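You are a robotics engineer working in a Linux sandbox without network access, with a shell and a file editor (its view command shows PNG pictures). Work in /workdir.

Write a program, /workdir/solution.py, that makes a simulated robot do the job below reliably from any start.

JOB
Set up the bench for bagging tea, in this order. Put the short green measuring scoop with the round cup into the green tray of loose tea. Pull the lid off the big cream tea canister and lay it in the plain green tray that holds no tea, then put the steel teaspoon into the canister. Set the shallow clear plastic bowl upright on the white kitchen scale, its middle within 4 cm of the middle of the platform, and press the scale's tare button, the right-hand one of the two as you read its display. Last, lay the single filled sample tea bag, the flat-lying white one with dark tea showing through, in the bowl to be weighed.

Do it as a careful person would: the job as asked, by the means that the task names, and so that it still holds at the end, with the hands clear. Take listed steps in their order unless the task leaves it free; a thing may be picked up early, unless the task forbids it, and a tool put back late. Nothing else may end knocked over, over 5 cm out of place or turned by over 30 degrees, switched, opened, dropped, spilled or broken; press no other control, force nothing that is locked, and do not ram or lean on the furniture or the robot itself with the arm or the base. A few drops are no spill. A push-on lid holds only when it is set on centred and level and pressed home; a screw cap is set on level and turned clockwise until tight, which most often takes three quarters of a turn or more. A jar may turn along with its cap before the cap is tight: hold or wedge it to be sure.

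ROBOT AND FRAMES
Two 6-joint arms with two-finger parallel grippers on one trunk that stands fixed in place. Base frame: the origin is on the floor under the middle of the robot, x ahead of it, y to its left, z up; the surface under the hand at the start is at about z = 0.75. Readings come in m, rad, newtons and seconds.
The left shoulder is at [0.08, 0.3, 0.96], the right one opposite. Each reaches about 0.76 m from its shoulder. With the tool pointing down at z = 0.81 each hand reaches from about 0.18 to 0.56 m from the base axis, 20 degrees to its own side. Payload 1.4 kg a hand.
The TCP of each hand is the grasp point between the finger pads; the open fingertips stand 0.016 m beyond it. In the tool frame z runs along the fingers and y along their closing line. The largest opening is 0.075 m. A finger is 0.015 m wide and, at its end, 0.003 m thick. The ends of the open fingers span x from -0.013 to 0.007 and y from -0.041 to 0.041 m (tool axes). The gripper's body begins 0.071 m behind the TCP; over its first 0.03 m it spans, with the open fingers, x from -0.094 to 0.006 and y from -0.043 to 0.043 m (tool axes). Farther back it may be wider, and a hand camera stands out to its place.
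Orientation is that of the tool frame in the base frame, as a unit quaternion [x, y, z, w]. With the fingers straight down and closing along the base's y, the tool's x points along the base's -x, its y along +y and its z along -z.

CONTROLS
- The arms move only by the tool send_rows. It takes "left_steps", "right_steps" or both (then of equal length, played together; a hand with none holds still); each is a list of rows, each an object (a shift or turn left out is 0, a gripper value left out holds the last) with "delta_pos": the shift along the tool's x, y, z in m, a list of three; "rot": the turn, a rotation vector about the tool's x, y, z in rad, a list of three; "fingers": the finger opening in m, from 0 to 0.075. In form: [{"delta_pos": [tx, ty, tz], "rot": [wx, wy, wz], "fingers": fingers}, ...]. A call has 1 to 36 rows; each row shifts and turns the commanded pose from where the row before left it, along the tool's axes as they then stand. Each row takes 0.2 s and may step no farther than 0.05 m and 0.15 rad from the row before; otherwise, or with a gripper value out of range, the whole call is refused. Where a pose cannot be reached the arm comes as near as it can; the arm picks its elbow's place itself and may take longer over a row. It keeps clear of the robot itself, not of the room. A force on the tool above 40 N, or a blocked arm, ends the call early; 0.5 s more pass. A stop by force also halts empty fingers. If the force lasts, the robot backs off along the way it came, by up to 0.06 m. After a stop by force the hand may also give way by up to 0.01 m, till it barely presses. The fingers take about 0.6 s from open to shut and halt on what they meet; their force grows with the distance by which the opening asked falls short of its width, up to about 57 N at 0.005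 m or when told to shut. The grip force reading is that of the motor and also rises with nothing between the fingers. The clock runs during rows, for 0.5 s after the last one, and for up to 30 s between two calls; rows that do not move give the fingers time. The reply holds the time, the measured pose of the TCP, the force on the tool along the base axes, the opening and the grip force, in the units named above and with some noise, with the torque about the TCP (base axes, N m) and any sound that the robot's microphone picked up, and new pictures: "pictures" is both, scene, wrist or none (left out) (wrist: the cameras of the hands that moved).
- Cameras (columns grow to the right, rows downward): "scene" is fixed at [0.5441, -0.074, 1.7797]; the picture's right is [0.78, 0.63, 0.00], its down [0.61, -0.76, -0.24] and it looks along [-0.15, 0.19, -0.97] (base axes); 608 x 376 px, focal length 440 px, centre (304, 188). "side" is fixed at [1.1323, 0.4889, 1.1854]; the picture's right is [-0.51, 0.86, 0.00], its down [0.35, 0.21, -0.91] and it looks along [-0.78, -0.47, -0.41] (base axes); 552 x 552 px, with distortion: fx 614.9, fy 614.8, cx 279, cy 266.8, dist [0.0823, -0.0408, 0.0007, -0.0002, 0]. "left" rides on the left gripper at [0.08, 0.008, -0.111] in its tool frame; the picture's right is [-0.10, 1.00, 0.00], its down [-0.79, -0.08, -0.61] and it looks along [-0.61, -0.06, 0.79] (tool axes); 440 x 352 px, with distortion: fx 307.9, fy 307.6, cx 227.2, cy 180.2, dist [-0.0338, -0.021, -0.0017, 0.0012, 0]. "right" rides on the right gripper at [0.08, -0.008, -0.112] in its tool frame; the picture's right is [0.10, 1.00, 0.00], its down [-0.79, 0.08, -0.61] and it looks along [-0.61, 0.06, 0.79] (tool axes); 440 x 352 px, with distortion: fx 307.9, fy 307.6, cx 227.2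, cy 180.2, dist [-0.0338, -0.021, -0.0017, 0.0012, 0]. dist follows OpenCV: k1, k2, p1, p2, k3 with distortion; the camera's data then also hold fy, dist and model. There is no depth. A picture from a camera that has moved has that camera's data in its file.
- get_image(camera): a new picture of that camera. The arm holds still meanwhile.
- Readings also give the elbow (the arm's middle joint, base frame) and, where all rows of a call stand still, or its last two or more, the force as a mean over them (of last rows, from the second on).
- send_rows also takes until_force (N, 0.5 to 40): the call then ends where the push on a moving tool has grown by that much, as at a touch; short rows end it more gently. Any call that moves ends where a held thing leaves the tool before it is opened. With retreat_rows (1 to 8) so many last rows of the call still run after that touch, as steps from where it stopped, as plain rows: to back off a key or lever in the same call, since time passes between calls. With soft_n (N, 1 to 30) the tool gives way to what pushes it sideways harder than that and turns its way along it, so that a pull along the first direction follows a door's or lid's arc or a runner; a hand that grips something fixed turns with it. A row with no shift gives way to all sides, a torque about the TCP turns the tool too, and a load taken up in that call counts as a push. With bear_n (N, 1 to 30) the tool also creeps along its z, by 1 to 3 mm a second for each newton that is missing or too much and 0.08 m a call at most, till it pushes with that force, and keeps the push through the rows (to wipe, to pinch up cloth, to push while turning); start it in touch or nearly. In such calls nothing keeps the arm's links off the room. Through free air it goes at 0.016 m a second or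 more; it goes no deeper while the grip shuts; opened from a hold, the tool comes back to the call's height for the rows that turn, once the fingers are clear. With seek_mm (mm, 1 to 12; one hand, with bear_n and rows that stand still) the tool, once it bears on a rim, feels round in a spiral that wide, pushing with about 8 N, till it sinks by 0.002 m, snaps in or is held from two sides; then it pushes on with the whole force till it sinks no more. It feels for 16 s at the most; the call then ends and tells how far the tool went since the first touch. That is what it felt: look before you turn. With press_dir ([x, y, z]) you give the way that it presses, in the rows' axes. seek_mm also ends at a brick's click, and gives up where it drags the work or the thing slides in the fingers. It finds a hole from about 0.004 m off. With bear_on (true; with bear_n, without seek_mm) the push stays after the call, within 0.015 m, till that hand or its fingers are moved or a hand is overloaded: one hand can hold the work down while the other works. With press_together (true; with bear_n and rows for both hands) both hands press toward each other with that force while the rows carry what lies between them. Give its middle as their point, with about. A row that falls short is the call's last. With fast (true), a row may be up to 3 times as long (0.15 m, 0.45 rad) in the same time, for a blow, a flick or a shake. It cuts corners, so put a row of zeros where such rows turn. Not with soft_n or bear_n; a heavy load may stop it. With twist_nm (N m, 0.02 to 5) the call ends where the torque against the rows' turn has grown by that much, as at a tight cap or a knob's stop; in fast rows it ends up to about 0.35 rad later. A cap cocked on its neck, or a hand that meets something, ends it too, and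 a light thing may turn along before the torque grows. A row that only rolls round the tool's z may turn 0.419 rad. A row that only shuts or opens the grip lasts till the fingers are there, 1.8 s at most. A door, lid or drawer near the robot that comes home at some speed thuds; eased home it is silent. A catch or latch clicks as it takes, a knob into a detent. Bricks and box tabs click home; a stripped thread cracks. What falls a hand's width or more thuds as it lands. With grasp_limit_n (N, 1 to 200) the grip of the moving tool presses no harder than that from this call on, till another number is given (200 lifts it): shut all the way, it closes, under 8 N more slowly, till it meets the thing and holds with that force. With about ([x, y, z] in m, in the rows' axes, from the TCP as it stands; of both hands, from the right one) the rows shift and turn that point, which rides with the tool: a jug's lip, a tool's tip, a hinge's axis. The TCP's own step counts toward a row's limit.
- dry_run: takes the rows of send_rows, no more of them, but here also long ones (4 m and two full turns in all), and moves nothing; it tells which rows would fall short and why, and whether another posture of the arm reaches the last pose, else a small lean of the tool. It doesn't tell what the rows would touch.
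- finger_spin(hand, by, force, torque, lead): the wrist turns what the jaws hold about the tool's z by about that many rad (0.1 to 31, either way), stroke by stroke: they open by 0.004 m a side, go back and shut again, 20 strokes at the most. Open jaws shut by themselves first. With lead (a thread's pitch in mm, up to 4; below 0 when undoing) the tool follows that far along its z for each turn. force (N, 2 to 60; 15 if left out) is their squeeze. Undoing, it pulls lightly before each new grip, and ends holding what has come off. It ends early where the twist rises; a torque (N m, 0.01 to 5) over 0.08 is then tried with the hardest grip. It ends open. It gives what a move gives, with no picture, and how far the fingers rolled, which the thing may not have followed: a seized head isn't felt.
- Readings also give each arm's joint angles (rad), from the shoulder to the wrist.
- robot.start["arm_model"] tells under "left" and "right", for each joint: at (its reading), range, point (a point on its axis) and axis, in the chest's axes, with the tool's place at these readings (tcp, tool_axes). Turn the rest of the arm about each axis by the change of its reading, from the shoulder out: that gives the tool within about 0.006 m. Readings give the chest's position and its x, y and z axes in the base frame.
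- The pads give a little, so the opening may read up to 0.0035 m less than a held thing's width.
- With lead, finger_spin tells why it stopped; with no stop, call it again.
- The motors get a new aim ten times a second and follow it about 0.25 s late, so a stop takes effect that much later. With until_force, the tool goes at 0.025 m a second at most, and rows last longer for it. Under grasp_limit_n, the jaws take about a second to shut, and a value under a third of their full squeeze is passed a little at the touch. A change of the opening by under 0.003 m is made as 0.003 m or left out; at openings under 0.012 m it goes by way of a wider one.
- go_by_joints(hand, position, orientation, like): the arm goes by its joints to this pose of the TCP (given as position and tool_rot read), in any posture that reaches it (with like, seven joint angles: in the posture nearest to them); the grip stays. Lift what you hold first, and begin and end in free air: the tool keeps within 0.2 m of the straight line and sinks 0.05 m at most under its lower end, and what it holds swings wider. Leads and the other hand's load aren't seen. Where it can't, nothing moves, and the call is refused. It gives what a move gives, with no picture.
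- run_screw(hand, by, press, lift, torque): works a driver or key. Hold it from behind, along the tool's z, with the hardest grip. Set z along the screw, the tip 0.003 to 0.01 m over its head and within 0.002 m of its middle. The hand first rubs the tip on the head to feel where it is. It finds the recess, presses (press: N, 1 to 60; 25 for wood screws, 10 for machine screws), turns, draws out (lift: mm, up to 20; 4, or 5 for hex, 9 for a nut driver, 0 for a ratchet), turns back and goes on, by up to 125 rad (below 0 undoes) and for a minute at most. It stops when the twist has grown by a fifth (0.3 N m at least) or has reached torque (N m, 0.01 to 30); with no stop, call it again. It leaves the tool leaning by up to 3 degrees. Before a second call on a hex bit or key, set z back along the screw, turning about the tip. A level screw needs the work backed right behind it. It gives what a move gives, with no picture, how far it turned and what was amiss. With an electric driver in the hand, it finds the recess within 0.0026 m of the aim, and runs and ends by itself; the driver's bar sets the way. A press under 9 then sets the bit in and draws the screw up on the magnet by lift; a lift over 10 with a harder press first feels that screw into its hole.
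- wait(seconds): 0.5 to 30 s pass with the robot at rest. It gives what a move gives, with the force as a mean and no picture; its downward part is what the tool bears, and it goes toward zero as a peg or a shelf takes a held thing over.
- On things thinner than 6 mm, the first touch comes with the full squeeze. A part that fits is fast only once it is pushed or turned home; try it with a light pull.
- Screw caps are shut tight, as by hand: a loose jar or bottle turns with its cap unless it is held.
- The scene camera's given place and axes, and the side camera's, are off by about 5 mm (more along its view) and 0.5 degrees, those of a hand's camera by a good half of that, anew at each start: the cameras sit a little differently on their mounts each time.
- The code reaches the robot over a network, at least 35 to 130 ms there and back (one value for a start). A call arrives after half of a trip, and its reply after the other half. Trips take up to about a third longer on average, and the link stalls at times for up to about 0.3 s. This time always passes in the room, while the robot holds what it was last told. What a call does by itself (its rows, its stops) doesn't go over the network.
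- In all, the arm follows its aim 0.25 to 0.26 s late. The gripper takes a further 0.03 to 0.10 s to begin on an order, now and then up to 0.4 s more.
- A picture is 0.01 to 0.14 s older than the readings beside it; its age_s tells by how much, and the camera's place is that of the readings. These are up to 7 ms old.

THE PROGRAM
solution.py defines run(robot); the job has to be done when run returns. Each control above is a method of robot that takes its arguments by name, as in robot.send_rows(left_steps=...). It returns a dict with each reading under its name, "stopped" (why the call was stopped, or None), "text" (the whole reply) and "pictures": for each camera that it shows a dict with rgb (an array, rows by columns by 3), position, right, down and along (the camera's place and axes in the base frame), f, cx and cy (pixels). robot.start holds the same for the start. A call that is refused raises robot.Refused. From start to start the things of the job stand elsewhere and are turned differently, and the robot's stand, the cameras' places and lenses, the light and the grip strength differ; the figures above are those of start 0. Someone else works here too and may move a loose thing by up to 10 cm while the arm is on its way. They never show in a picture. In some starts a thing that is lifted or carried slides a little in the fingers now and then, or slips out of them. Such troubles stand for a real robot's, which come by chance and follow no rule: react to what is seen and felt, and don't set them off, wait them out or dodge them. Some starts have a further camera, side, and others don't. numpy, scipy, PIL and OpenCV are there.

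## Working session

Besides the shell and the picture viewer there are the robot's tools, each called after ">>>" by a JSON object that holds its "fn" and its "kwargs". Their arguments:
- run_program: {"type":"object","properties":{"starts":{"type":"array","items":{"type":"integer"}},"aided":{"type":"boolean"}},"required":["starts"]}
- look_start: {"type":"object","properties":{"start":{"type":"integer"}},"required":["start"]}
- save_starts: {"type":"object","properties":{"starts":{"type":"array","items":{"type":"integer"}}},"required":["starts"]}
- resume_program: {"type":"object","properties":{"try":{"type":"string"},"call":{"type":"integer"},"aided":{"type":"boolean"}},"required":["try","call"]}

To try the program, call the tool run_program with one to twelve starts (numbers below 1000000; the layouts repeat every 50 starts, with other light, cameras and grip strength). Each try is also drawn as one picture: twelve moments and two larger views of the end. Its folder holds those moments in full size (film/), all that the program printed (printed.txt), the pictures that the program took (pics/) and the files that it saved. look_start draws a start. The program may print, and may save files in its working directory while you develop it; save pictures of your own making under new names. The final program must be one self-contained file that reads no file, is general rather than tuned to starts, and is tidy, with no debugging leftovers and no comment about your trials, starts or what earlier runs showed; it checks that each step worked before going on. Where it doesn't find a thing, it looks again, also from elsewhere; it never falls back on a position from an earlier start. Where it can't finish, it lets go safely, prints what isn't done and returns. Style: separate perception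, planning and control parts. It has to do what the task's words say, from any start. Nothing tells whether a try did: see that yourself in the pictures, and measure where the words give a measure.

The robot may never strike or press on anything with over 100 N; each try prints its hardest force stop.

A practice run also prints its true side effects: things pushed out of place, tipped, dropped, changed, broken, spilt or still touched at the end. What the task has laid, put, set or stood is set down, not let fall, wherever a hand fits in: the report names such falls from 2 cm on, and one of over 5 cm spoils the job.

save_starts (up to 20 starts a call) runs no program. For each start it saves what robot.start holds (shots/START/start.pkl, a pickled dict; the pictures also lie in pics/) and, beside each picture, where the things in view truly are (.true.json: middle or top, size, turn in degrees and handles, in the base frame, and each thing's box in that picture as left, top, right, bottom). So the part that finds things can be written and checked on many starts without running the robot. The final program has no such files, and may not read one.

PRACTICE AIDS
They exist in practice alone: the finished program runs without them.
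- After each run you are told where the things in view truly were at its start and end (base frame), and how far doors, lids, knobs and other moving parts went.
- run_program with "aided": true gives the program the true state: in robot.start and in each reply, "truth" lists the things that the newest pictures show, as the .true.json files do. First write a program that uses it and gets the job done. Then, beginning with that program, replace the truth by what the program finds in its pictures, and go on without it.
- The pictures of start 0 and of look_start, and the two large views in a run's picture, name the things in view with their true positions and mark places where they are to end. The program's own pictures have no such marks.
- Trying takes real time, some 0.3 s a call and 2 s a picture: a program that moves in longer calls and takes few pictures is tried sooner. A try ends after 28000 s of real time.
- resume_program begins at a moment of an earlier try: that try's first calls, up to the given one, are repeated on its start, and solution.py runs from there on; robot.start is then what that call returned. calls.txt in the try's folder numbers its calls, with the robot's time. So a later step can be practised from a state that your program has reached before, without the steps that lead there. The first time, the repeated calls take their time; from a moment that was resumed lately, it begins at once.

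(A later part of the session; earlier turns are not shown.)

View /workdir/view/a.png

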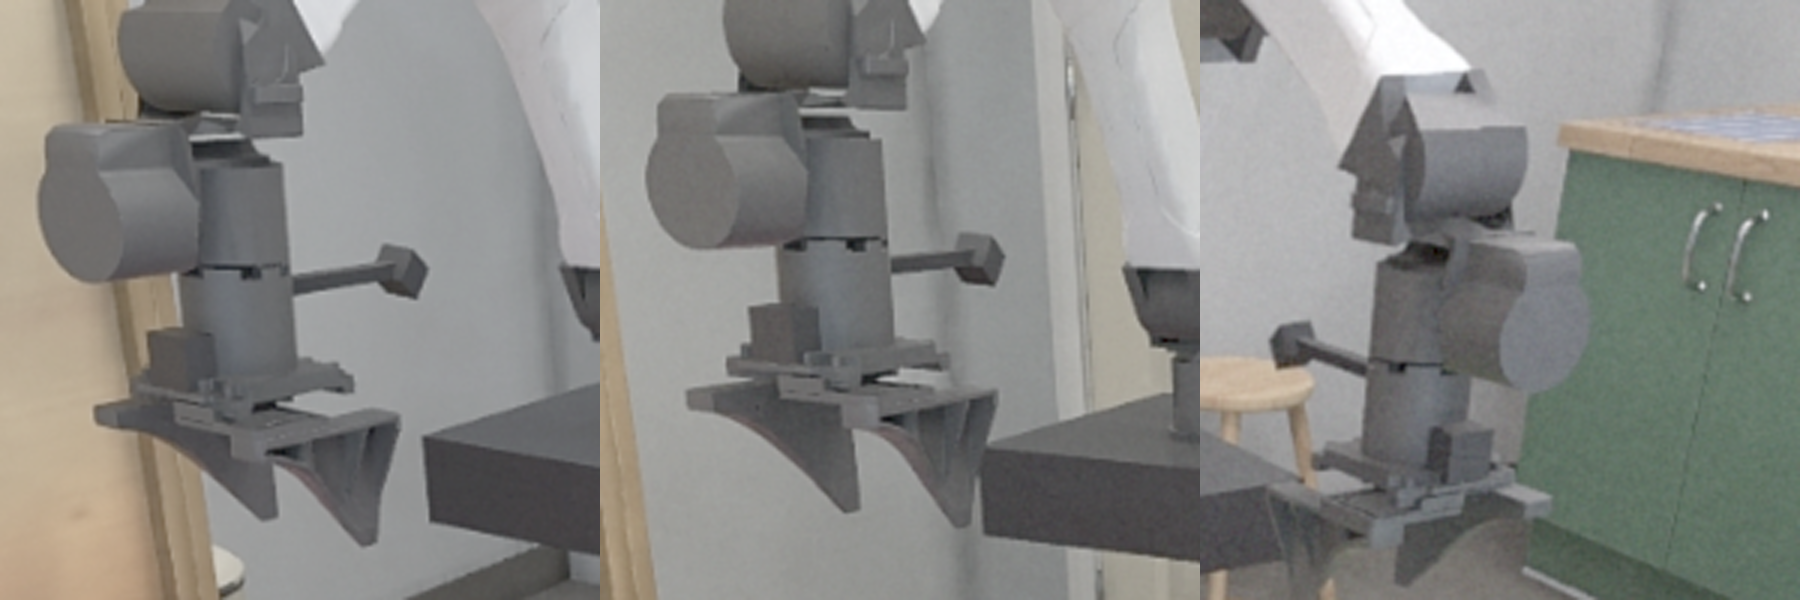

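```bash
mkdir -p /workdir/dev; cd /workdir; cat > dev/base.py <<'E'
import numpy as np, cv2, pickle, json
from scipy.spatial.transform import Rotation as Rot
np.set_printoptions(precision=4,suppress=True,linewidth=200)
def rv(v): return Rot.from_rotvec(v).as_matrix()
def logr(R): return Rot.from_matrix(R).as_rotvec()
DOWN=np.diag([-1.,1,-1])
def orient(heading=0,pitch=0,roll=0,side=0):
    """degrees: heading about base z, pitch forward, side lean, roll about the tool z"""
    h,p,r,s=np.radians([heading,pitch,roll,side])
    return rv([0,0,h])@rv([0,-p,0])@rv([s,0,0])@DOWN@rv([0,0,r])
class Arm:
    def __init__(s,robot,side):
        s.robot=robot; s.side=side; s.update(robot.start); s.cp=s.p.copy(); s.cR=s.R.copy(); s.open=s.opening
    def update(s,r):
        s.r=r
        s.p=np.array(r[s.side+'_position']); s.R=Rot.from_quat(r[s.side+'_tool_rot']).as_matrix()
        s.f=np.array(r[s.side+'_contact_force']); s.opening=r[s.side+'_opening']; s.q=np.array(r[s.side+'_joint angles'])
    def rows(s,p,R,step=0.03,turn=0.12,fingers=None,hold=0):
        w=logr(s.cR.T@R); d=p-s.cp
        n=max(1,int(np.ceil(max(np.linalg.norm(d)/step,np.linalg.norm(w)/turn))))
        rows=[]; Rc=s.cR
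        for i in range(n):
            row={'delta_pos':(Rc.T@d/n).tolist(),'rot':(w/n).tolist()}
            if fingers is not None: row['fingers']=fingers
            rows.append(row); Rc=Rc@rv(w/n)
        return rows+[{'delta_pos':[0,0,0]}]*hold
    def move(s,p,R=None,step=0.03,turn=0.12,fingers=None,hold=0,**kw):
        p=np.array(p,float); R=s.cR if R is None else R
        rows=s.rows(p,R,step,turn,fingers,hold)
        for i in range(0,len(rows),36):
            r=s.robot.send_rows(**{s.side+'_steps':rows[i:i+36]},**kw); s.update(r)
            if r['stopped']: print('STOPPED',r['stopped']); break
        s.cp=p; s.cR=R
        return r
    def grip(s,w,n=4,**kw):
        r=s.robot.send_rows(**{s.side+'_steps':[{'fingers':w}]*n},**kw); s.update(r); return r
    def show(s,tag=''):
        print(tag,s.side,'p',s.p,'err mm',np.round(1000*(s.p-s.cp),1),'deg',np.round(np.degrees(logr(s.R@s.cR.T)),1),'f',s.f,'open',s.opening,s.r[s.side+'_gripper_force'],'t',s.r['clock'])
def truth(r):
    return {t['name']:t for t in (r['truth']['things'] if isinstance(r['truth'],dict) else r['truth'])}
E
cat > dev/e1.py <<'E'
def run(robot):
    L=Arm(robot,'left'); R=Arm(robot,'right')
    print(type(robot.start['truth']), [a for a in dir(robot) if not a.startswith('_')])
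    T=truth(robot.start)
    for i in range(3):
        r=L.move(L.cp,hold=2); L.show('zero')
    print(r['text']); print(r.keys())
    r=L.move(L.cp+[0,0,0.1],pictures='wrist'); L.show('up'); print(r['text']); print(r.keys())
    for i in range(6):
        L.move(L.cp+[0.001,0,0]); L.show('x+1')
    for i in range(10):
        L.move(L.cp+[-0.001,0,0]); L.show('x-1')
    for i in range(8):
        L.move(L.cp+[0,0.001,0]); L.show('y+1')
    for i in range(10):
        L.move(L.cp+[0,-0.001,0]); L.show('y-1')
    for i in range(10):
        L.move(L.cp+[0,0,-0.002]); L.show('z-2')
    for i in range(10):
        L.move(L.cp+[0,0,0.002]); L.show('z+2')
    print(robot.dry_run(left_steps=[{'delta_pos':[-0.3,0,0.15]}]))
    print(robot.dry_run(left_steps=[{'delta_pos':[-0.05,0,0.05]}]))
    r=robot.wait(seconds=1); print(r['text'])
    r=robot.get_image(camera='left'); print(r['text'], r.keys())
    r=robot.go_by_joints(hand='left',position=[0.4,0.3,1.0],orientation=Rot.from_matrix(orient(0,20)).as_quat().tolist()); print(r['text'])
E
cat dev/base.py dev/e1.py > solution.py
```

```text
(no output)
```

>>> {"fn": "run_program", "kwargs": {"starts": [0], "aided": true}}

```text
start 0: the program ran to its end; ended at 52 s after 63 calls; force stops 0; side effects: none; picture: runs/003_start0/film.png
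truly, at the start (base frame, m): measuring scoop middle [0.635, 0.278, 0.767], turned -123.0 degrees; tea tray middle [0.652, 0.12, 0.78], turned -88.0 degrees; stock canister middle [0.402, 0.269, 0.8], turned 165.0 degrees; spare tray top [0.641, 0.286, 0.754], turned -87.0 degrees; teaspoon middle [0.367, -0.069, 0.757], turned 89.0 degrees; weighing bowl middle [0.42, 0.1, 0.769], turned -90.0 degrees; scale platform top [0.579, -0.064, 0.782], turned -90.0 degrees; tare button middle [0.489, -0.051, 0.772], slid to -0.0 (shut 0.0, open 0.002); sample tea bag middle [0.39, -0.2, 0.757], turned -90.0 degrees; lid middle [0.402, 0.269, 0.858], turned 165.0 degrees; empty tea bag middle [0.517, -0.208, 0.754]; empty tea bag middle [0.527, -0.206, 0.758]; empty tea bag middle [0.526, -0.202, 0.756]; empty tea bag middle [0.537, -0.216, 0.757]; pink basket middle [0.597, -0.212, 0.786], turned -91.0 degrees; empty tea bag middle [0.616, -0.215, 0.797]
truly, at the end (base frame, m): measuring scoop middle [0.635, 0.278, 0.767], turned -123.0 degrees; tea tray middle [0.652, 0.12, 0.78], turned -88.0 degrees; stock canister middle [0.402, 0.269, 0.8], turned 165.0 degrees; spare tray top [0.641, 0.286, 0.754], turned -87.0 degrees; teaspoon middle [0.367, -0.069, 0.757], turned 89.0 degrees; weighing bowl middle [0.42, 0.1, 0.769], turned -90.0 degrees; scale platform top [0.579, -0.064, 0.782], turned -90.0 degrees; tare button middle [0.489, -0.051, 0.772], slid to -0.0 (shut 0.0, open 0.002); sample tea bag middle [0.39, -0.2, 0.757], turned -90.0 degrees; lid middle [0.402, 0.269, 0.858], turned 165.0 degrees; empty tea bag middle [0.517, -0.208, 0.754]; empty tea bag middle [0.527, -0.206, 0.758]; empty tea bag middle [0.526, -0.202, 0.756]; empty tea bag middle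 [0.537, -0.216, 0.757]; pink basket middle [0.597, -0.212, 0.786], turned -91.0 degrees; empty tea bag middle [0.616, -0.215, 0.797]
truly, parts that move: tare button slides from 0 (shut) to 2 (open) mm: -0 at the start, -0 to -0 on the way, -0 at the end
': 0.755}, {'name': 'empty tea bag', 'centre': [0.527, -0.206, 0.758], 'corners': [[0.576, -0.245, 0.759], [0.577, -0.17, 0.759], [0.473, -0.168, 0.757], [0.473, -0.243, 0.758]], 'top_z': 0.76}, {'name': 'empty tea bag', 'centre': [0.526, -0.202, 0.756], 'corners': [[0.578, -0.237, 0.757], [0.574, -0.162, 0.757], [0.47, -0.167, 0.756], [0.474, -0.242, 0.756]], 'top_z': 0.758}, {'name': 'empty tea bag', 'centre': [0.537, -0.216, 0.757], 'corners': [[0.592, -0.186, 0.759], [0.489, -0.172, 0.757], [0.479, -0.246, 0.757], [0.582, -0.26, 0.757]], 'top_z': 0.759}, {'name': 'pink basket', 'centre': [0.597, -0.212, 0.786], 'size': [0.136, 0.312, 0.073], 'yaw': -91.0, 'tilt': 0, 'foot_top_z': [0.75, 0.823]}, {'name': 'empty tea bag', 'centre': [0.616, -0.215, 0.797], 'corners': [[0.633, -0.179, 0.844], [0.588, -0.177, 0.754], [0.584, -0.251, 0.754], [0.632, -0.254, 0.843]], 'top_z': 0.844}], 'pictures': {}}
clock: 51.2
left_position: [0.3019, 0.2983, 0.9812]
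left_tool_rot: [-0.001, 1.0, -0.004, -0.002]
left_contact_force: [0.2, -0.4, -1.4]
left_mean force: [-0.01, 0.45, -1.79]
left_moment: [0.03, -0.04, 0.02]
left_opening: 0.0749
left_gripper_force: 0.1
left_joint angles: [0.002, 0.056, 0.0, 1.763, 1.326, 1.564, 0.002]
left_elbow: [0.0951, 0.3, 1.224]
right_position: [0.3969, -0.2972, 0.8847]
right_tool_rot: [-0.005, 1.0, 0.003, 0.001]
right_contact_force: [0.4, 0.4, 0.0]
right_mean force: [0.06, 0.14, -0.04]
right_moment: [0.02, 0.0, 0.02]
right_opening: 0.0749
right_gripper_force: 0.1
right_joint angles: [0.005, 0.466, 0.0, 1.63, 1.045, 1.564, -0.003]
right_elbow: [0.198, -0.2991, 1.1961]
chest position: [0.0001, 0.0, 0.9601]
chest axes: [[1.0, 0.0, 0.0], [0.0, 1.0, 0.0], [0.0, 0.0, 1.0]]
taken dict_keys(['stopped', 'text', 'taken', 'truth', 'pictures'])
clock: 52.3
left_position: [0.3979, 0.2998, 0.9997]
left_tool_rot: [-0.001, 0.985, -0.002, 0.172]
left_contact_force: [-5.6, 0.2, -3.2]
left_moment: [0.01, -0.07, 0.02]
left_opening: 0.0749
left_gripper_force: 0.1
left_joint angles: [0.0, 0.099, 0.0, 1.641, 1.056, 1.569, 0.0]
left_elbow: [0.1061, 0.3, 1.2229]
right_position: [0.3969, -0.2973, 0.8846]
right_tool_rot: [-0.005, 1.0, 0.003, 0.001]
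right_contact_force: [-0.1, 0.1, 0.3]
right_moment: [0.0, 0.01, 0.01]
right_opening: 0.0749
right_gripper_force: 0.0
right_joint angles: [0.005, 0.466, 0.0, 1.63, 1.045, 1.564, -0.003]
right_elbow: [0.198, -0.2991, 1.1961]
chest position: [0.0001, 0.0, 0.9601]
chest axes: [[1.0, 0.0, 0.0], [0.0, 1.0, 0.0], [0.0, 0.0, 1.0]]
```

```bash
cd /workdir; ls runs/003_start0 runs/003_start0/*/; grep -v -E "^(right_|chest|left_)" runs/003_start0/printed.txt | cut -c1-420; head -5 runs/003_start0/calls.txt
```

```text
runs/003_start0:
calls.txt
film
film.png
pics
printed.txt
solution.py

runs/003_start0/film/:
00_0s.png
01_5s.png
02_11s.png
03_17s.png
04_22s.png
05_28s.png
06_28s.png
07_34s.png
08_40s.png
09_45s.png
10_51s.png
11_52s.png

runs/003_start0/pics/:
000_left.json
000_left.png
000_right.json
000_right.png
000_scene.json
000_scene.png
000_side.json
000_side.png
004_left.json
004_left.png
071_left.json
071_left.png
<class 'list'> ['Refused', 'start']
zero left p [0.307  0.3003 0.8848] err mm [0.  0.1 0. ] deg [-0.   0.   0.1] f [-0.1 -0.4  0.1] open 0.0749 0.0 t 1.2
zero left p [0.307  0.3003 0.8848] err mm [0.  0.1 0. ] deg [-0.   0.   0.1] f [-0.6 -0.2 -0.4] open 0.0749 0.0 t 2.5
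zero left p [0.307  0.3003 0.8848] err mm [0.  0.1 0. ] deg [-0.   0.   0.1] f [0.  0.2 0.7] open 0.0749 0.0 t 3.7
clock: 3.7
left joints allow a turn about the tool's z of: [2.094, -2.094]
dict_keys(['stopped', 'text', 'clock', 'left_position', 'left_tool_rot', 'left_contact_force', 'left_mean force', 'left_moment', 'left_opening', 'left_gripper_force', 'left_joint angles', 'left_elbow', 'right_position', 'right_tool_rot', 'right_contact_force', 'right_mean force', 'right_moment', 'right_opening', 'right_gripper_force', 'right_joint angles', 'right_elbow', "left joints allow a turn about the tool's z o
up left p [0.3057 0.3    0.9798] err mm [-1.3 -0.2 -5. ] deg [-0.   0.7 -0. ] f [ 1.6  0.9 -0.3] open 0.0749 0.2 t 5.1
clock: 5.1
left joints allow a turn about the tool's z of: [2.094, -2.094]
dict_keys(['stopped', 'text', 'clock', 'left_position', 'left_tool_rot', 'left_contact_force', 'left_moment', 'left_opening', 'left_gripper_force', 'left_joint angles', 'left_elbow', 'right_position', 'right_tool_rot', 'right_contact_force', 'right_moment', 'right_opening', 'right_gripper_force', 'right_joint angles', 'right_elbow', "left joints allow a turn about the tool's z of", 'chest position', 'chest axes', 'tr
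x+1 left p [0.3067 0.3    0.9811] err mm [-1.3 -0.2 -3.7] deg [ 0.1  0.6 -0. ] f [-2.4 -0.4 -3. ] open 0.0749 0.0 t 5.9
x+1 left p [0.3081 0.3002 0.9822] err mm [-0.9  0.  -2.6] deg [-0.   0.2  0.1] f [-1.3  0.8 -1.6] open 0.0749 0.1 t 6.8
x+1 left p [0.3086 0.3    0.9827] err mm [-1.4 -0.2 -2.1] deg [ 0.   0.1 -0. ] f [-3.5  0.6 -2.8] open 0.0749 0.2 t 7.6
x+1 left p [0.3102 0.2999 0.9844] err mm [-0.8 -0.3 -0.4] deg [ 0.1 -0.2  0. ] f [ 0.6 -0.2 -0.7] open 0.0749 0.0 t 8.4
x+1 left p [0.3102 0.3002 0.9843] err mm [-1.8  0.  -0.5] deg [ 0.1 -0.2  0.1] f [-3.3 -0.5 -1.8] open 0.0749 0.0 t 9.2
x+1 left p [0.3103 0.3002 0.9843] err mm [-2.7  0.  -0.5] deg [ 0.1 -0.2  0.1] f [-2.7  0.5 -1.5] open 0.0749 0.1 t 10.1
x-1 left p [0.3103 0.3002 0.9844] err mm [-1.7  0.  -0.4] deg [ 0.1 -0.2  0.1] f [-1.6  0.3 -0.8] open 0.0749 0.1 t 10.9
x-1 left p [0.3103 0.3003 0.9844] err mm [-0.7  0.1 -0.4] deg [ 0.1 -0.2  0.1] f [-1.5  0.1 -0.1] open 0.0749 0.0 t 11.7
x-1 left p [0.3103 0.3003 0.9845] err mm [ 0.3  0.1 -0.3] deg [ 0.1 -0.2  0.1] f [-0.6  0.5 -0.4] open 0.0749 0.1 t 12.5
x-1 left p [0.3103 0.3007 0.9845] err mm [ 1.3  0.5 -0.3] deg [ 0.1 -0.2  0.1] f [1.3 0.2 0.6] open 0.0749 0.1 t 13.3
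x-1 left p [0.3096 0.3002 0.9842] err mm [ 1.6  0.  -0.6] deg [ 0.1 -0.1  0. ] f [2.4 1.5 0.1] open 0.0749 0.1 t 14.2
x-1 left p [0.3091 0.3006 0.9843] err mm [ 2.1  0.4 -0.5] deg [ 0.1 -0.1  0.1] f [3.8 0.4 1. ] open 0.0749 0.0 t 15.0
x-1 left p [0.308  0.2998 0.9835] err mm [ 2.  -0.4 -1.3] deg [ 0.1  0.1 -0. ] f [4.1 0.8 1.1] open 0.0749 0.0 t 15.8
x-1 left p [0.3077 0.2999 0.9839] err mm [ 2.7 -0.3 -0.9] deg [ 0.1 -0.   0. ] f [ 2.6 -0.5  1.4] open 0.0749 0.1 t 16.6
x-1 left p [0.3062 0.3    0.9841] err mm [ 2.2 -0.2 -0.7] deg [ 0.1 -0.   0. ] f [ 4.7 -0.3  2. ] open 0.0749 0.1 t 17.4
x-1 left p [0.3045 0.3001 0.9844] err mm [ 1.5 -0.1 -0.4] deg [ 0.1 -0.   0. ] f [4.1 0.6 1. ] open 0.0749 0.1 t 18.3
y+1 left p [0.3037 0.3006 0.9834] err mm [ 0.7 -0.6 -1.4] deg [0.1 0.2 0.1] f [3.4 0.1 0.3] open 0.0749 0.1 t 19.1
y+1 left p [0.304  0.3014 0.9834] err mm [ 1.  -0.8 -1.4] deg [0.1 0.2 0.1] f [ 2.5 -1.1  0.5] open 0.0749 0.1 t 19.9
y+1 left p [0.3039 0.3018 0.9835] err mm [ 0.9 -1.4 -1.3] deg [0.1 0.2 0.1] f [2.8 0.2 1.7] open 0.0749 0.2 t 20.7
y+1 left p [0.3036 0.3028 0.9834] err mm [ 0.6 -1.4 -1.4] deg [0.1 0.2 0.1] f [ 1.7 -0.3  0.1] open 0.0749 0.2 t 21.6
y+1 left p [0.3035 0.3039 0.9835] err mm [ 0.5 -1.3 -1.3] deg [0.1 0.2 0.1] f [ 0.9 -0.1 -0.2] open 0.0749 0.1 t 22.4
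y+1 left p [0.3035 0.3051 0.9835] err mm [ 0.5 -1.1 -1.3] deg [0.1 0.2 0.1] f [ 1.5 -0.7  0.2] open 0.0749 0.0 t 23.2
y+1 left p [0.3036 0.3063 0.9836] err mm [ 0.6 -0.9 -1.2] deg [0.1 0.2 0.1] f [ 1.9 -1.   0.6] open 0.0749 0.2 t 24.0
y+1 left p [0.3035 0.3076 0.9832] err mm [ 0.5 -0.6 -1.6] deg [0.1 0.2 0.1] f [2.3 0.1 0.1] open 0.0749 0.0 t 24.9
y-1 left p [0.3034 0.3071 0.9835] err mm [ 0.4 -0.1 -1.3] deg [ 0.1  0.2 -0. ] f [ 2.  -1.6  0.5] open 0.0749 0.0 t 25.7
y-1 left p [0.3036 0.3062 0.9834] err mm [ 0.6  0.  -1.4] deg [ 0.1  0.2 -0. ] f [ 2.3 -0.2  0.9] open 0.0749 0.2 t 26.5
y-1 left p [0.3037 0.3059 0.9834] err mm [ 0.7  0.7 -1.4] deg [ 0.1  0.2 -0. ] f [0.9 1.2 0.7] open 0.0749 0.1 t 27.3
y-1 left p [0.3036 0.3047 0.9835] err mm [ 0.6  0.5 -1.3] deg [0.1 0.2 0.1] f [-1.6 -0.1 -0.1] open 0.0749 0.0 t 28.1
y-1 left p [0.3036 0.3038 0.9833] err mm [ 0.6  0.6 -1.5] deg [ 0.1  0.2 -0. ] f [1.  1.9 0.6] open 0.0749 0.0 t 28.9
y-1 left p [0.3036 0.3036 0.9833] err mm [ 0.6  1.4 -1.5] deg [ 0.1  0.2 -0. ] f [0.6 0.5 0.6] open 0.0749 0.0 t 29.8
y-1 left p [0.3034 0.3019 0.9833] err mm [ 0.4  0.7 -1.5] deg [ 0.1  0.2 -0. ] f [1.5 1.  1. ] open 0.0749 0.1 t 30.6
y-1 left p [0.3034 0.3019 0.9833] err mm [ 0.4  1.7 -1.5] deg [ 0.1  0.2 -0. ] f [ 1.9 -0.5 -0.1] open 0.0749 0.1 t 31.4
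y-1 left p [0.3036 0.301  0.9835] err mm [ 0.6  1.8 -1.3] deg [ 0.1  0.2 -0. ] f [2.1 1.3 1. ] open 0.0749 0.0 t 32.2
y-1 left p [0.3038 0.2996 0.9835] err mm [ 0.8  1.4 -1.3] deg [ 0.1  0.2 -0. ] f [ 0.2  1.2 -0.3] open 0.0749 0.0 t 33.0
z-2 left p [0.3029 0.2994 0.9818] err mm [-0.1  1.2 -1. ] deg [ 0.1  0.3 -0. ] f [4.3 1.1 1.9] open 0.0749 0.1 t 33.9
z-2 left p [0.3035 0.299  0.9806] err mm [ 0.5  0.8 -0.2] deg [ 0.   0.1 -0. ] f [2.1 0.6 0.7] open 0.0749 0.2 t 34.7
z-2 left p [0.3036 0.2992 0.9791] err mm [0.6 1.  0.3] deg [ 0.   0.1 -0. ] f [ 2.8 -0.2  3. ] open 0.0749 0.0 t 35.5
z-2 left p [0.3037 0.2989 0.9768] err mm [0.7 0.7 0. ] deg [-0.   0.1  0.1] f [3.1 0.3 2.3] open 0.0749 0.1 t 36.3
z-2 left p [0.3028 0.2984 0.9752] err mm [-0.2  0.2  0.4] deg [ 0.   0.2 -0. ] f [3.  0.3 1.2] open 0.0749 0.0 t 37.1
z-2 left p [0.3036 0.2988 0.973 ] err mm [0.6 0.6 0.2] deg [-0.   0.   0.1] f [4.1 0.2 2.2] open 0.0749 0.0 t 37.9
z-2 left p [0.3034 0.2985 0.9715] err mm [0.4 0.3 0.7] deg [0. 0. 0.] f [2.8 0.  1.7] open 0.0749 0.1 t 38.8
z-2 left p [0.3036 0.2981 0.9695] err mm [ 0.6 -0.1  0.7] deg [0. 0. 0.] f [2.5 1.5 1.9] open 0.0749 0.0 t 39.6
z-2 left p [0.3032 0.2982 0.9677] err mm [0.2 0.  0.9] deg [0. 0. 0.] f [ 1.9 -0.2  1.7] open 0.0749 0.1 t 40.4
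z-2 left p [0.3038 0.2983 0.9656] err mm [0.8 0.1 0.8] deg [-0.  -0.1  0. ] f [1.5 1.5 2. ] open 0.0749 0.0 t 41.2
z+2 left p [0.3033 0.2987 0.9659] err mm [ 0.3  0.5 -0.9] deg [-0.   0.   0.1] f [-1.3  0.6 -0.8] open 0.0749 0.0 t 42.0
z+2 left p [0.3017 0.2983 0.9661] err mm [-1.3  0.1 -2.7] deg [0.1 0.3 0.1] f [ 1.2  1.1 -1.1] open 0.0749 0.0 t 42.9
z+2 left p [0.302  0.2984 0.968 ] err mm [-1.   0.2 -2.8] deg [ 0.1  0.3 -0. ] f [-2.2  0.3 -3.1] open 0.0749 0.0 t 43.7
z+2 left p [0.3017 0.2985 0.9695] err mm [-1.3  0.3 -3.3] deg [0.1 0.5 0.1] f [ 1.  -0.7 -0.5] open 0.0749 0.1 t 44.5
z+2 left p [0.3018 0.2986 0.9723] err mm [-1.2  0.4 -2.5] deg [0.1 0.5 0.1] f [-3.8  0.4 -4.4] open 0.0749 0.0 t 45.3
z+2 left p [0.3017 0.2984 0.9731] err mm [-1.3  0.2 -3.7] deg [0.1 0.5 0.1] f [-1.2 -1.4 -2.6] open 0.0749 0.0 t 46.1
z+2 left p [0.3013 0.2982 0.9744] err mm [-1.7  0.  -4.4] deg [-0.   0.7  0.1] f [-0.7  0.4 -2.4] open 0.0749 0.0 t 47.0
z+2 left p [0.3013 0.2985 0.9768] err mm [-1.7  0.3 -4. ] deg [-0.   0.7  0.1] f [-0.6  0.  -1.7] open 0.0749 0.0 t 47.8
z+2 left p [0.3016 0.2986 0.9792] err mm [-1.4  0.4 -3.6] deg [-0.   0.5  0.1] f [ 0.   0.2 -2.2] open 0.0749 0.0 t 48.6
z+2 left p [0.3017 0.2981 0.9812] err mm [-1.3 -0.1 -3.6] deg [-0.   0.5  0.1] f [ 0.8  1.8 -1.4] open 0.0749 0.1 t 49.4
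{'stopped': None, 'text': 'left hand would fall short: row 1 (row 1: joint 4 at its end (1 is at the shoulder); short by 0.081 m and 0.0 rad; no clear posture reaches the last pose from here; it does with the tool turned by [0.367, -0.367, 0.0] rad about the base axes)', 'left hand would fall short': 'row 1 (row 1: joint 4 at its end (1 is at the shoulder); short by 0.081 m and 0.0 rad; no clear posture reaches the l
{'stopped': None, 'text': 'every row is in reach', 'every row is in reach': '', 'truth': [{'name': 'measuring scoop', 'centre': [0.635, 0.278, 0.767], 'size': [0.074, 0.051, 0.025], 'yaw': -123.0, 'tilt': 0, 'foot_top_z': [0.754, 0.779]}, {'name': 'tea tray', 'centre': [0.652, 0.12, 0.78], 'size': [0.155, 0.289, 0.06], 'yaw': -88.0, 'tilt': 0, 'foot_top_z': [0.75, 0.81]}, {'name': 'stock canister', 'centre': [0.402, 
clock: 51.2
taken dict_keys(['stopped', 'text', 'taken', 'truth', 'pictures'])
clock: 52.3
1 1.2 s send_rows
2 2.5 s send_rows
3 3.7 s send_rows
4 5.1 s send_rows
5 5.9 s send_rows
```

```bash
cd /workdir; cat >> dev/base.py <<'E'
class Kin:
    """closed-form kinematics from arm_model"""
    def __init__(s,model,chest):
        s.m=model; s.chest=np.array(chest); at=np.array(model['at']); P=np.array(model['point']); A=np.array(model['axis'])
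        s.range=np.array(model['range']); s.base=P[0]+s.chest
        s.sign=np.sign(A[0][2])
        T=np.array(model['tool_axes']).T; tcp=np.array(model['tcp'])
        rad=np.cross(A[1],[0,0,1.]); 
        pl=lambda v: np.array([v@rad,v[2]])
        s.sh=pl(P[1]-P[0]); u=pl(P[3]-P[1]); f=pl(P[4]-P[3])
        s.l1=np.linalg.norm(u); s.l2=np.linalg.norm(f)
        s.o2=np.arctan2(*u)-at[1]; s.o3=np.arctan2(*f)-at[1]-at[3]
        n=np.array([np.sin(at[1]+at[3]+at[4]),np.cos(at[1]+at[3]+at[4])])
        W=P[6]+A[6]*((P[5]-P[6])@A[6])
        s.l3=pl(W-P[4])@n; s.w=T.T@(W-tcp)
    def fk(s,q):
        m=s.m; R=np.eye(3); t=np.zeros(3)
        for i in range(7):
            Ri=rv(np.array(m['axis'][i])*(q[i]-m['at'][i])); p=np.array(m['point'][i])
            t=t+R@(p-Ri@p); R=R@Ri
        return R@np.array(m['tcp'])+t+s.chest, R@np.array(m['tool_axes']).T
    def ik(s,p,R):
        W=p+R@s.w-s.base; h=np.arctan2(W[1],W[0]); Rl=rv([0,0,-h])@R
        z=Rl[:,2]; lat=np.arcsin(np.clip(z[1],-1,1)); phi=np.arctan2(z[0],z[2])%(2*np.pi)
        x0=np.array([np.cos(phi),0,-np.sin(phi)]); y0=np.cross(z,x0)
        roll=np.arctan2(Rl[:,0]@y0,Rl[:,0]@x0)
        v=np.array([np.hypot(W[0],W[1]),W[2]])-s.sh-s.l3*np.array([np.sin(phi),np.cos(phi)]); d=np.linalg.norm(v)
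        slack=s.l1+s.l2-d
        if slack<=0 or d<abs(s.l1-s.l2)+1e-3: return None,slack
        a=np.arccos((s.l1**2+d*d-s.l2**2)/(2*s.l1*d)); b=np.arccos((s.l2**2+d*d-s.l1**2)/(2*s.l2*d)); g=np.arctan2(*v)
        q2=g-a-s.o2; q3=g+b-s.o3-q2
        q=np.array([s.sign*h,q2,0,q3,phi-q2-q3,np.pi/2-s.sign*lat,s.sign*roll])
        return q,slack
    def margin(s,p,R):
        q,slack=s.ik(p,R)
        if q is None: return slack*10-0.5
        k=[0,1,3,4,5,6]
        return min((q-s.range[:,0])[k].min(),(s.range[:,1]-q)[k].min(),slack*10)
E
python3 - <<'E'
exec(open('/workdir/dev/base.py').read())
d=pickle.load(open('/workdir/shots/0/start.pkl','rb'))
K={s:Kin(d['arm_model'][s],d['chest position']) for s in ('left','right')}
for s,k in K.items():
    print(k.l1,k.l2,k.l3,k.w,k.sh,k.o2,k.o3)
    for i in range(4):
        q=np.array([0.3,0.5,0,1.5,0.5,1.57,0])+np.random.uniform(-.6,.6,7)*[1,1,0,1,1,1,2]
        p,R=k.fk(q); print(np.round(k.ik(p,R)[0]-q,3))
def table(name,s,p):
    k=K[s]; p=np.array(p); h=np.degrees(np.arctan2(p[1]-k.base[1],p[0]-k.base[0]))
    print(name,s,p,'heading %.0f'%h)
    for roll in (0,60,90,110):
        print('  roll',roll,[ (pi,round(float(k.margin(p,orient(h,pi,roll))),2)) for pi in (0,10,20,25,30,35,40,45,50)])
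table('scoop','left',[0.69,0.19,0.772])
table('scoop','left',[0.64,0.24,0.772])
table('scoop up','left',[0.69,0.19,0.86])
table('lid','left',[0.47,0.27,0.875])
table('lid','left',[0.47,0.16,0.94])
table('tea','left',[0.64,0.02,0.79])
table('tare','right',[0.539,-0.051,0.79])
E
```

```text
0.26400759676373026 0.252229982208801 0.07402216134397864 [-0.0439  0.     -0.1662] [0.02   0.0409] 5.6749554086188425e-05 -0.2400544238127762
[-0. -0.  0.  0.  0.  0. -0.]
[-0. -0.  0.  0.  0.  0. -0.]
[-0. -0.  0.  0.  0. -0. -0.]
[-0. -0.  0.  0.  0. -0. -0.]
0.2639924976719166 0.252180676258754 0.07402768459361186 [-0.044   0.0001 -0.1663] [0.02   0.0409] 4.504580254349744e-05 -0.24035390508937682
[ 0.  0.  0. -0.  0.  0.  0.]
[ 0.  0.  0. -0.  0.  0.  0.]
[ 0.  0.  0. -0.  0.  0.  0.]
[ 0. -0.  0. -0.  0.  0.  0.]
scoop left [0.69  0.19  0.772] heading -10
  roll 0 [(0, -1.99), (10, -1.57), (20, -1.15), (25, -0.94), (30, -0.73), (35, -0.52), (40, 0.17), (45, 0.35), (50, 0.53)]
  roll 60 [(0, -1.78), (10, -1.37), (20, -0.95), (25, -0.74), (30, -0.54), (35, 0.15), (40, 0.33), (45, 0.5), (50, 0.65)]
  roll 90 [(0, -1.57), (10, -1.15), (20, -0.74), (25, -0.54), (30, 0.15), (35, 0.33), (40, 0.49), (45, 0.55), (50, 0.54)]
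  roll 110 [(0, -1.42), (10, -1.0), (20, -0.59), (25, 0.1), (30, 0.21), (35, 0.2), (40, 0.2), (45, 0.2), (50, 0.19)]
scoop left [0.64  0.24  0.772] heading -6
  roll 0 [(0, -1.43), (10, -1.01), (20, -0.59), (25, 0.13), (30, 0.33), (35, 0.54), (40, 0.73), (45, 0.92), (50, 1.09)]
  roll 60 [(0, -1.22), (10, -0.8), (20, 0.11), (25, 0.32), (30, 0.52), (35, 0.71), (40, 0.89), (45, 1.06), (50, 1.06)]
  roll 90 [(0, -1.01), (10, -0.59), (20, 0.32), (25, 0.52), (30, 0.56), (35, 0.56), (40, 0.56), (45, 0.56), (50, 0.55)]
  roll 110 [(0, -0.86), (10, 0.06), (20, 0.22), (25, 0.21), (30, 0.21), (35, 0.21), (40, 0.21), (45, 0.2), (50, 0.2)]
scoop up left [0.69 0.19 0.86] heading -10
  roll 0 [(0, -2.12), (10, -1.71), (20, -1.29), (25, -1.08), (30, -0.87), (35, -0.66), (40, 0.05), (45, 0.25), (50, 0.44)]
  roll 60 [(0, -1.91), (10, -1.5), (20, -1.09), (25, -0.88), (30, -0.67), (35, 0.03), (40, 0.23), (45, 0.42), (50, 0.6)]
  roll 90 [(0, -1.7), (10, -1.29), (20, -0.87), (25, -0.67), (30, 0.04), (35, 0.23), (40, 0.42), (45, 0.55), (50, 0.54)]
  roll 110 [(0, -1.56), (10, -1.14), (20, -0.72), (25, -0.52), (30, 0.18), (35, 0.2), (40, 0.2), (45, 0.2), (50, 0.19)]
lid left [0.47  0.27  0.875] heading -4
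  roll 0 [(0, 0.34), (10, 0.62), (20, 0.89), (25, 1.03), (30, 1.12), (35, 1.01), (40, 0.91), (45, 0.81), (50, 0.71)]
  roll 60 [(0, 0.4), (10, 0.67), (20, 0.95), (25, 1.08), (30, 1.02), (35, 0.91), (40, 0.82), (45, 0.72), (50, 0.64)]
  roll 90 [(0, 0.46), (10, 0.6), (20, 0.6), (25, 0.61), (30, 0.6), (35, 0.6), (40, 0.6), (45, 0.59), (50, 0.56)]
  roll 110 [(0, 0.24), (10, 0.25), (20, 0.25), (25, 0.25), (30, 0.25), (35, 0.25), (40, 0.25), (45, 0.24), (50, 0.24)]
lid left [0.47 0.16 0.94] heading -19
  roll 0 [(0, -0.05), (10, 0.31), (20, 0.61), (25, 0.75), (30, 0.89), (35, 1.03), (40, 1.16), (45, 1.05), (50, 0.95)]
  roll 60 [(0, 0.07), (10, 0.39), (20, 0.67), (25, 0.81), (30, 0.95), (35, 1.09), (40, 1.06), (45, 0.96), (50, 0.86)]
  roll 90 [(0, 0.15), (10, 0.45), (20, 0.6), (25, 0.6), (30, 0.6), (35, 0.59), (40, 0.59), (45, 0.59), (50, 0.58)]
  roll 110 [(0, 0.2), (10, 0.24), (20, 0.25), (25, 0.25), (30, 0.25), (35, 0.24), (40, 0.24), (45, 0.24), (50, 0.23)]
tea left [0.64 0.02 0.79] heading -26
  roll 0 [(0, -2.05), (10, -1.64), (20, -1.21), (25, -1.0), (30, -0.79), (35, -0.58), (40, 0.11), (45, 0.3), (50, 0.48)]
  roll 60 [(0, -1.85), (10, -1.43), (20, -1.01), (25, -0.8), (30, -0.6), (35, 0.09), (40, 0.28), (45, 0.45), (50, 0.61)]
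  roll 90 [(0, -1.63), (10, -1.21), (20, -0.8), (25, -0.6), (30, 0.09), (35, 0.27), (40, 0.45), (45, 0.55), (50, 0.54)]
  roll 110 [(0, -1.48), (10, -1.06), (20, -0.65), (25, 0.04), (30, 0.2), (35, 0.2), (40, 0.2), (45, 0.2), (50, 0.19)]
tare right [ 0.539 -0.051  0.79 ] heading 27
  roll 0 [(0, -1.02), (10, -0.6), (20, 0.32), (25, 0.53), (30, 0.74), (35, 0.95), (40, 1.15), (45, 1.29), (50, 1.23)]
  roll 60 [(0, -0.81), (10, 0.1), (20, 0.52), (25, 0.73), (30, 0.93), (35, 1.08), (40, 1.08), (45, 1.07), (50, 1.07)]
  roll 90 [(0, -0.6), (10, 0.32), (20, 0.57), (25, 0.57), (30, 0.57), (35, 0.57), (40, 0.57), (45, 0.56), (50, 0.56)]
  roll 110 [(0, 0.05), (10, 0.22), (20, 0.22), (25, 0.22), (30, 0.22), (35, 0.22), (40, 0.21), (45, 0.21), (50, 0.21)]
```

```bash
cd /workdir; cat >> dev/base.py <<'E'
def cam_K(c): return np.array([[c['f'],0,c['cx']],[0,c.get('fy',c['f']),c['cy']],[0,0,1.]]), np.array(c.get('dist',np.zeros(5)),float)
def cam_R(c):
    U,_,V=np.linalg.svd(np.array([c['right'],c['down'],c['along']]).T); return U@V
def rays(c,uv):
    K,D=cam_K(c); n=cv2.undistortPoints(np.array(uv,float).reshape(-1,1,2),K,D).reshape(-1,2)
    return np.c_[n,np.ones(len(n))]@cam_R(c).T
def project(c,P,R=None,t=None):
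    K,D=cam_K(c); R=cam_R(c) if R is None else R; t=np.array(c['position']) if t is None else t
    X=(np.array(P,float).reshape(-1,3)-t)@R
    return cv2.projectPoints(X,np.zeros(3),np.zeros(3),K,D)[0].reshape(-1,2)
def on_plane(c,uv,z):
    d=rays(c,uv); o=np.array(c['position']); return o+d*((z-o[2])/d[:,2])[:,None]
E
python3 - <<'E'
exec(open('/workdir/dev/base.py').read())
d=pickle.load(open('/workdir/shots/0/start.pkl','rb'))
c=d['pictures']['left']; p=np.array(d['left_position']); R=Rot.from_quat(d['left_tool_rot']).as_matrix()
o=R.T@(c['position']-p); print(o)
def back(uv,y):
    r=rays(c,uv)@R; return o+r*((y-o[1])/r[:,1])[:,None]
print(back([(148,146),(153,165),(156,200),(157,240),(157,290),(157,325),(120,215),(82,293)],-0.0375))
print(back([(315,132),(311,140),(311,200),(315,240),(320,285),(360,215),(405,275)],0.0375))
im=cv2.imread('shots/0/pics/000_left.png'); im=(255*(im/255.)**0.5).astype(np.uint8)
cv2.imwrite('view/a.png',cv2.resize(im[100:],None,fx=3,fy=3,interpolation=cv2.INTER_CUBIC))
E
```

```text
[ 0.0796  0.0082 -0.1118]
[[ 0.0051 -0.0375  0.0167]
 [-0.0056 -0.0375  0.0158]
 [-0.0199 -0.0375  0.0052]
 [-0.0332 -0.0375 -0.0099]
 [-0.047  -0.0375 -0.0291]
 [-0.0558 -0.0375 -0.0418]
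 [ 0.0062 -0.0375 -0.0324]
 [ 0.0102 -0.0375 -0.0663]]
[[ 0.0165  0.0375 -0.0034]
 [ 0.0098  0.0375  0.0018]
 [-0.0169  0.0375 -0.0067]
 [-0.0298  0.0375 -0.0193]
 [-0.0428  0.0375 -0.034 ]
 [ 0.0201  0.0375 -0.0542]
 [ 0.0263  0.0375 -0.0771]]
```

View /workdir/view/a.png

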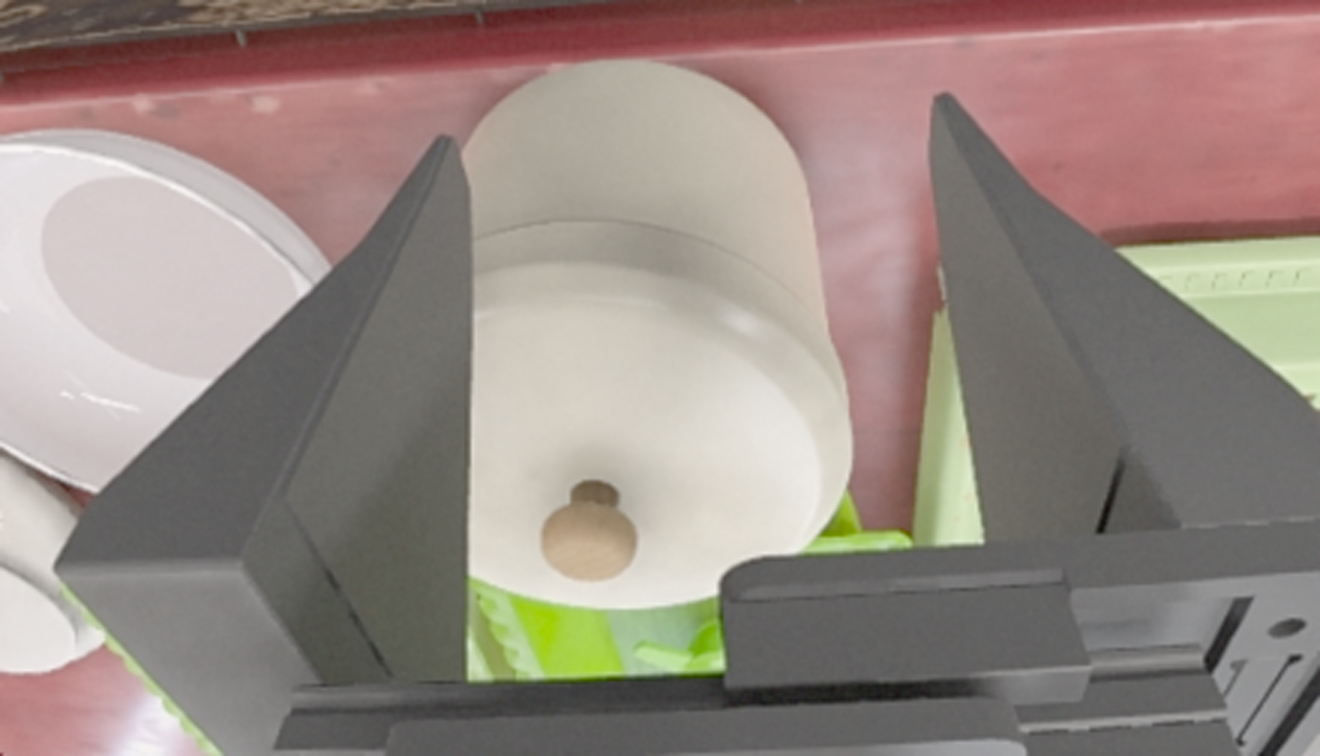

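```bash
cd /workdir; cat >> dev/base.py <<'E'
LOG=[]
def snap(a,tag,cams=None):
    for cam in cams or [a.side]:
        r=a.robot.get_image(camera=cam)
        LOG.append(dict(tag=tag,cam=cam,side=a.side,pic=r['pictures'][cam],p=a.p.copy(),R=a.R.copy(),q=a.q.copy(),opening=a.opening,truth=r.get('truth')))
def goto(a,p,R=None,tol=0.0015,n=3,**kw):
    p=np.array(p,float); R=a.cR if R is None else R
    r=a.move(p,R,**kw)
    for i in range(n):
        e=p-a.p
        if np.linalg.norm(e)<tol or r['stopped']: break
        r=a.move(a.cp+e*0.9)
    return r
def heading(a,p): return np.degrees(np.arctan2(p[1]-(0.3 if a.side=='left' else -0.3),p[0]-0.06))
def lean(R,deg): return R@rv([0,np.radians(deg),0])
def tr(a,name):
    t=truth(a.r).get(name); 
    return None if t is None else {k:t[k] for k in ('centre','yaw','tilt','now','foot_top_z') if k in t}
def save(): pickle.dump(LOG,open('log.pkl','wb'))
E
cat > dev/e2.py <<'E'
def run(robot):
    try: run2(robot)
    finally: save()
def run2(robot):
    L=Arm(robot,'left'); R=Arm(robot,'right'); T=truth(robot.start)
    Z=np.array([0,0,1.])
    L.move(L.cp+0.1*Z)
    s=T['measuring scoop']; y=np.radians(s['yaw']); cup=np.array(s['centre'])-0.0115*np.array([np.cos(y),np.sin(y),0]); cup[2]=0.779
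    h=heading(L,cup); u=np.array([np.cos(np.radians(h)),np.sin(np.radians(h)),0])
    O=lean(orient(h,32,-90),-12); print(O)
    tip=cup-0.0215*u-0.011*Z; g=tip-0.014*O[:,2]
    goto(L,g+0.12*Z,O); L.show('hover'); snap(L,'scoop120',['left','side'])
    goto(L,g+0.06*Z,O); L.show('hover'); snap(L,'scoop60')
    goto(L,g-0.03*O[:,2],O,fingers=0.024); L.show('pre'); snap(L,'scoop30')
    goto(L,g,O,step=0.01); L.show('at'); snap(L,'scoop0',['left','side']); print(tr(L,'measuring scoop'))
    L.grip(0,n=1,grasp_limit_n=15); L.show('closed'); snap(L,'closed'); print(tr(L,'measuring scoop'))
    L.move(L.cp+0.1*Z); L.show('lifted'); snap(L,'lifted',['left','side']);print(tr(L,'measuring scoop'))
    t=np.array(T['tea tray']['centre']); t[0]-=0.065; t[2]=0.779
    d=t-cup
    goto(L,g+d+0.1*Z); snap(L,'overtea')
    goto(L,g+d+0.04*Z)
    for i in range(9):
        L.move(L.cp-0.005*Z,hold=2); L.show('down'); print(L.r['left_mean force'],tr(L,'measuring scoop'))
    snap(L,'intea',['left','side'])
    L.grip(0.024); print(tr(L,'measuring scoop'))
    L.move(L.cp-0.03*O[:,2]); L.move(L.cp+0.1*Z); snap(L,'left tea'); print(tr(L,'measuring scoop'))
    k=np.array(T['lid']['handles'][0]); h=heading(L,k); O=orient(h,15)
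    g=k+0.003*Z
    goto(L,g+0.10*Z,O,fingers=0.075); snap(L,'lid100')
    goto(L,g+0.05*Z,O); snap(L,'lid50')
    goto(L,g+0.002*Z,O,step=0.01); L.show('at'); snap(L,'lid0',['left','side'])
    L.grip(0,n=1,grasp_limit_n=200); L.show('closed'); snap(L,'closed')
    for i in range(12):
        L.move(L.cp+0.005*Z,hold=2); L.show('up'); print(L.r['left_mean force'],tr(L,'lid'),tr(L,'stock canister'),[k for k in L.r if 'sound' in k or 'hear' in k])
    snap(L,'lifted',['left','side','scene'])
E
cat dev/base.py dev/e2.py > solution.py
```

```text
(no output)
```

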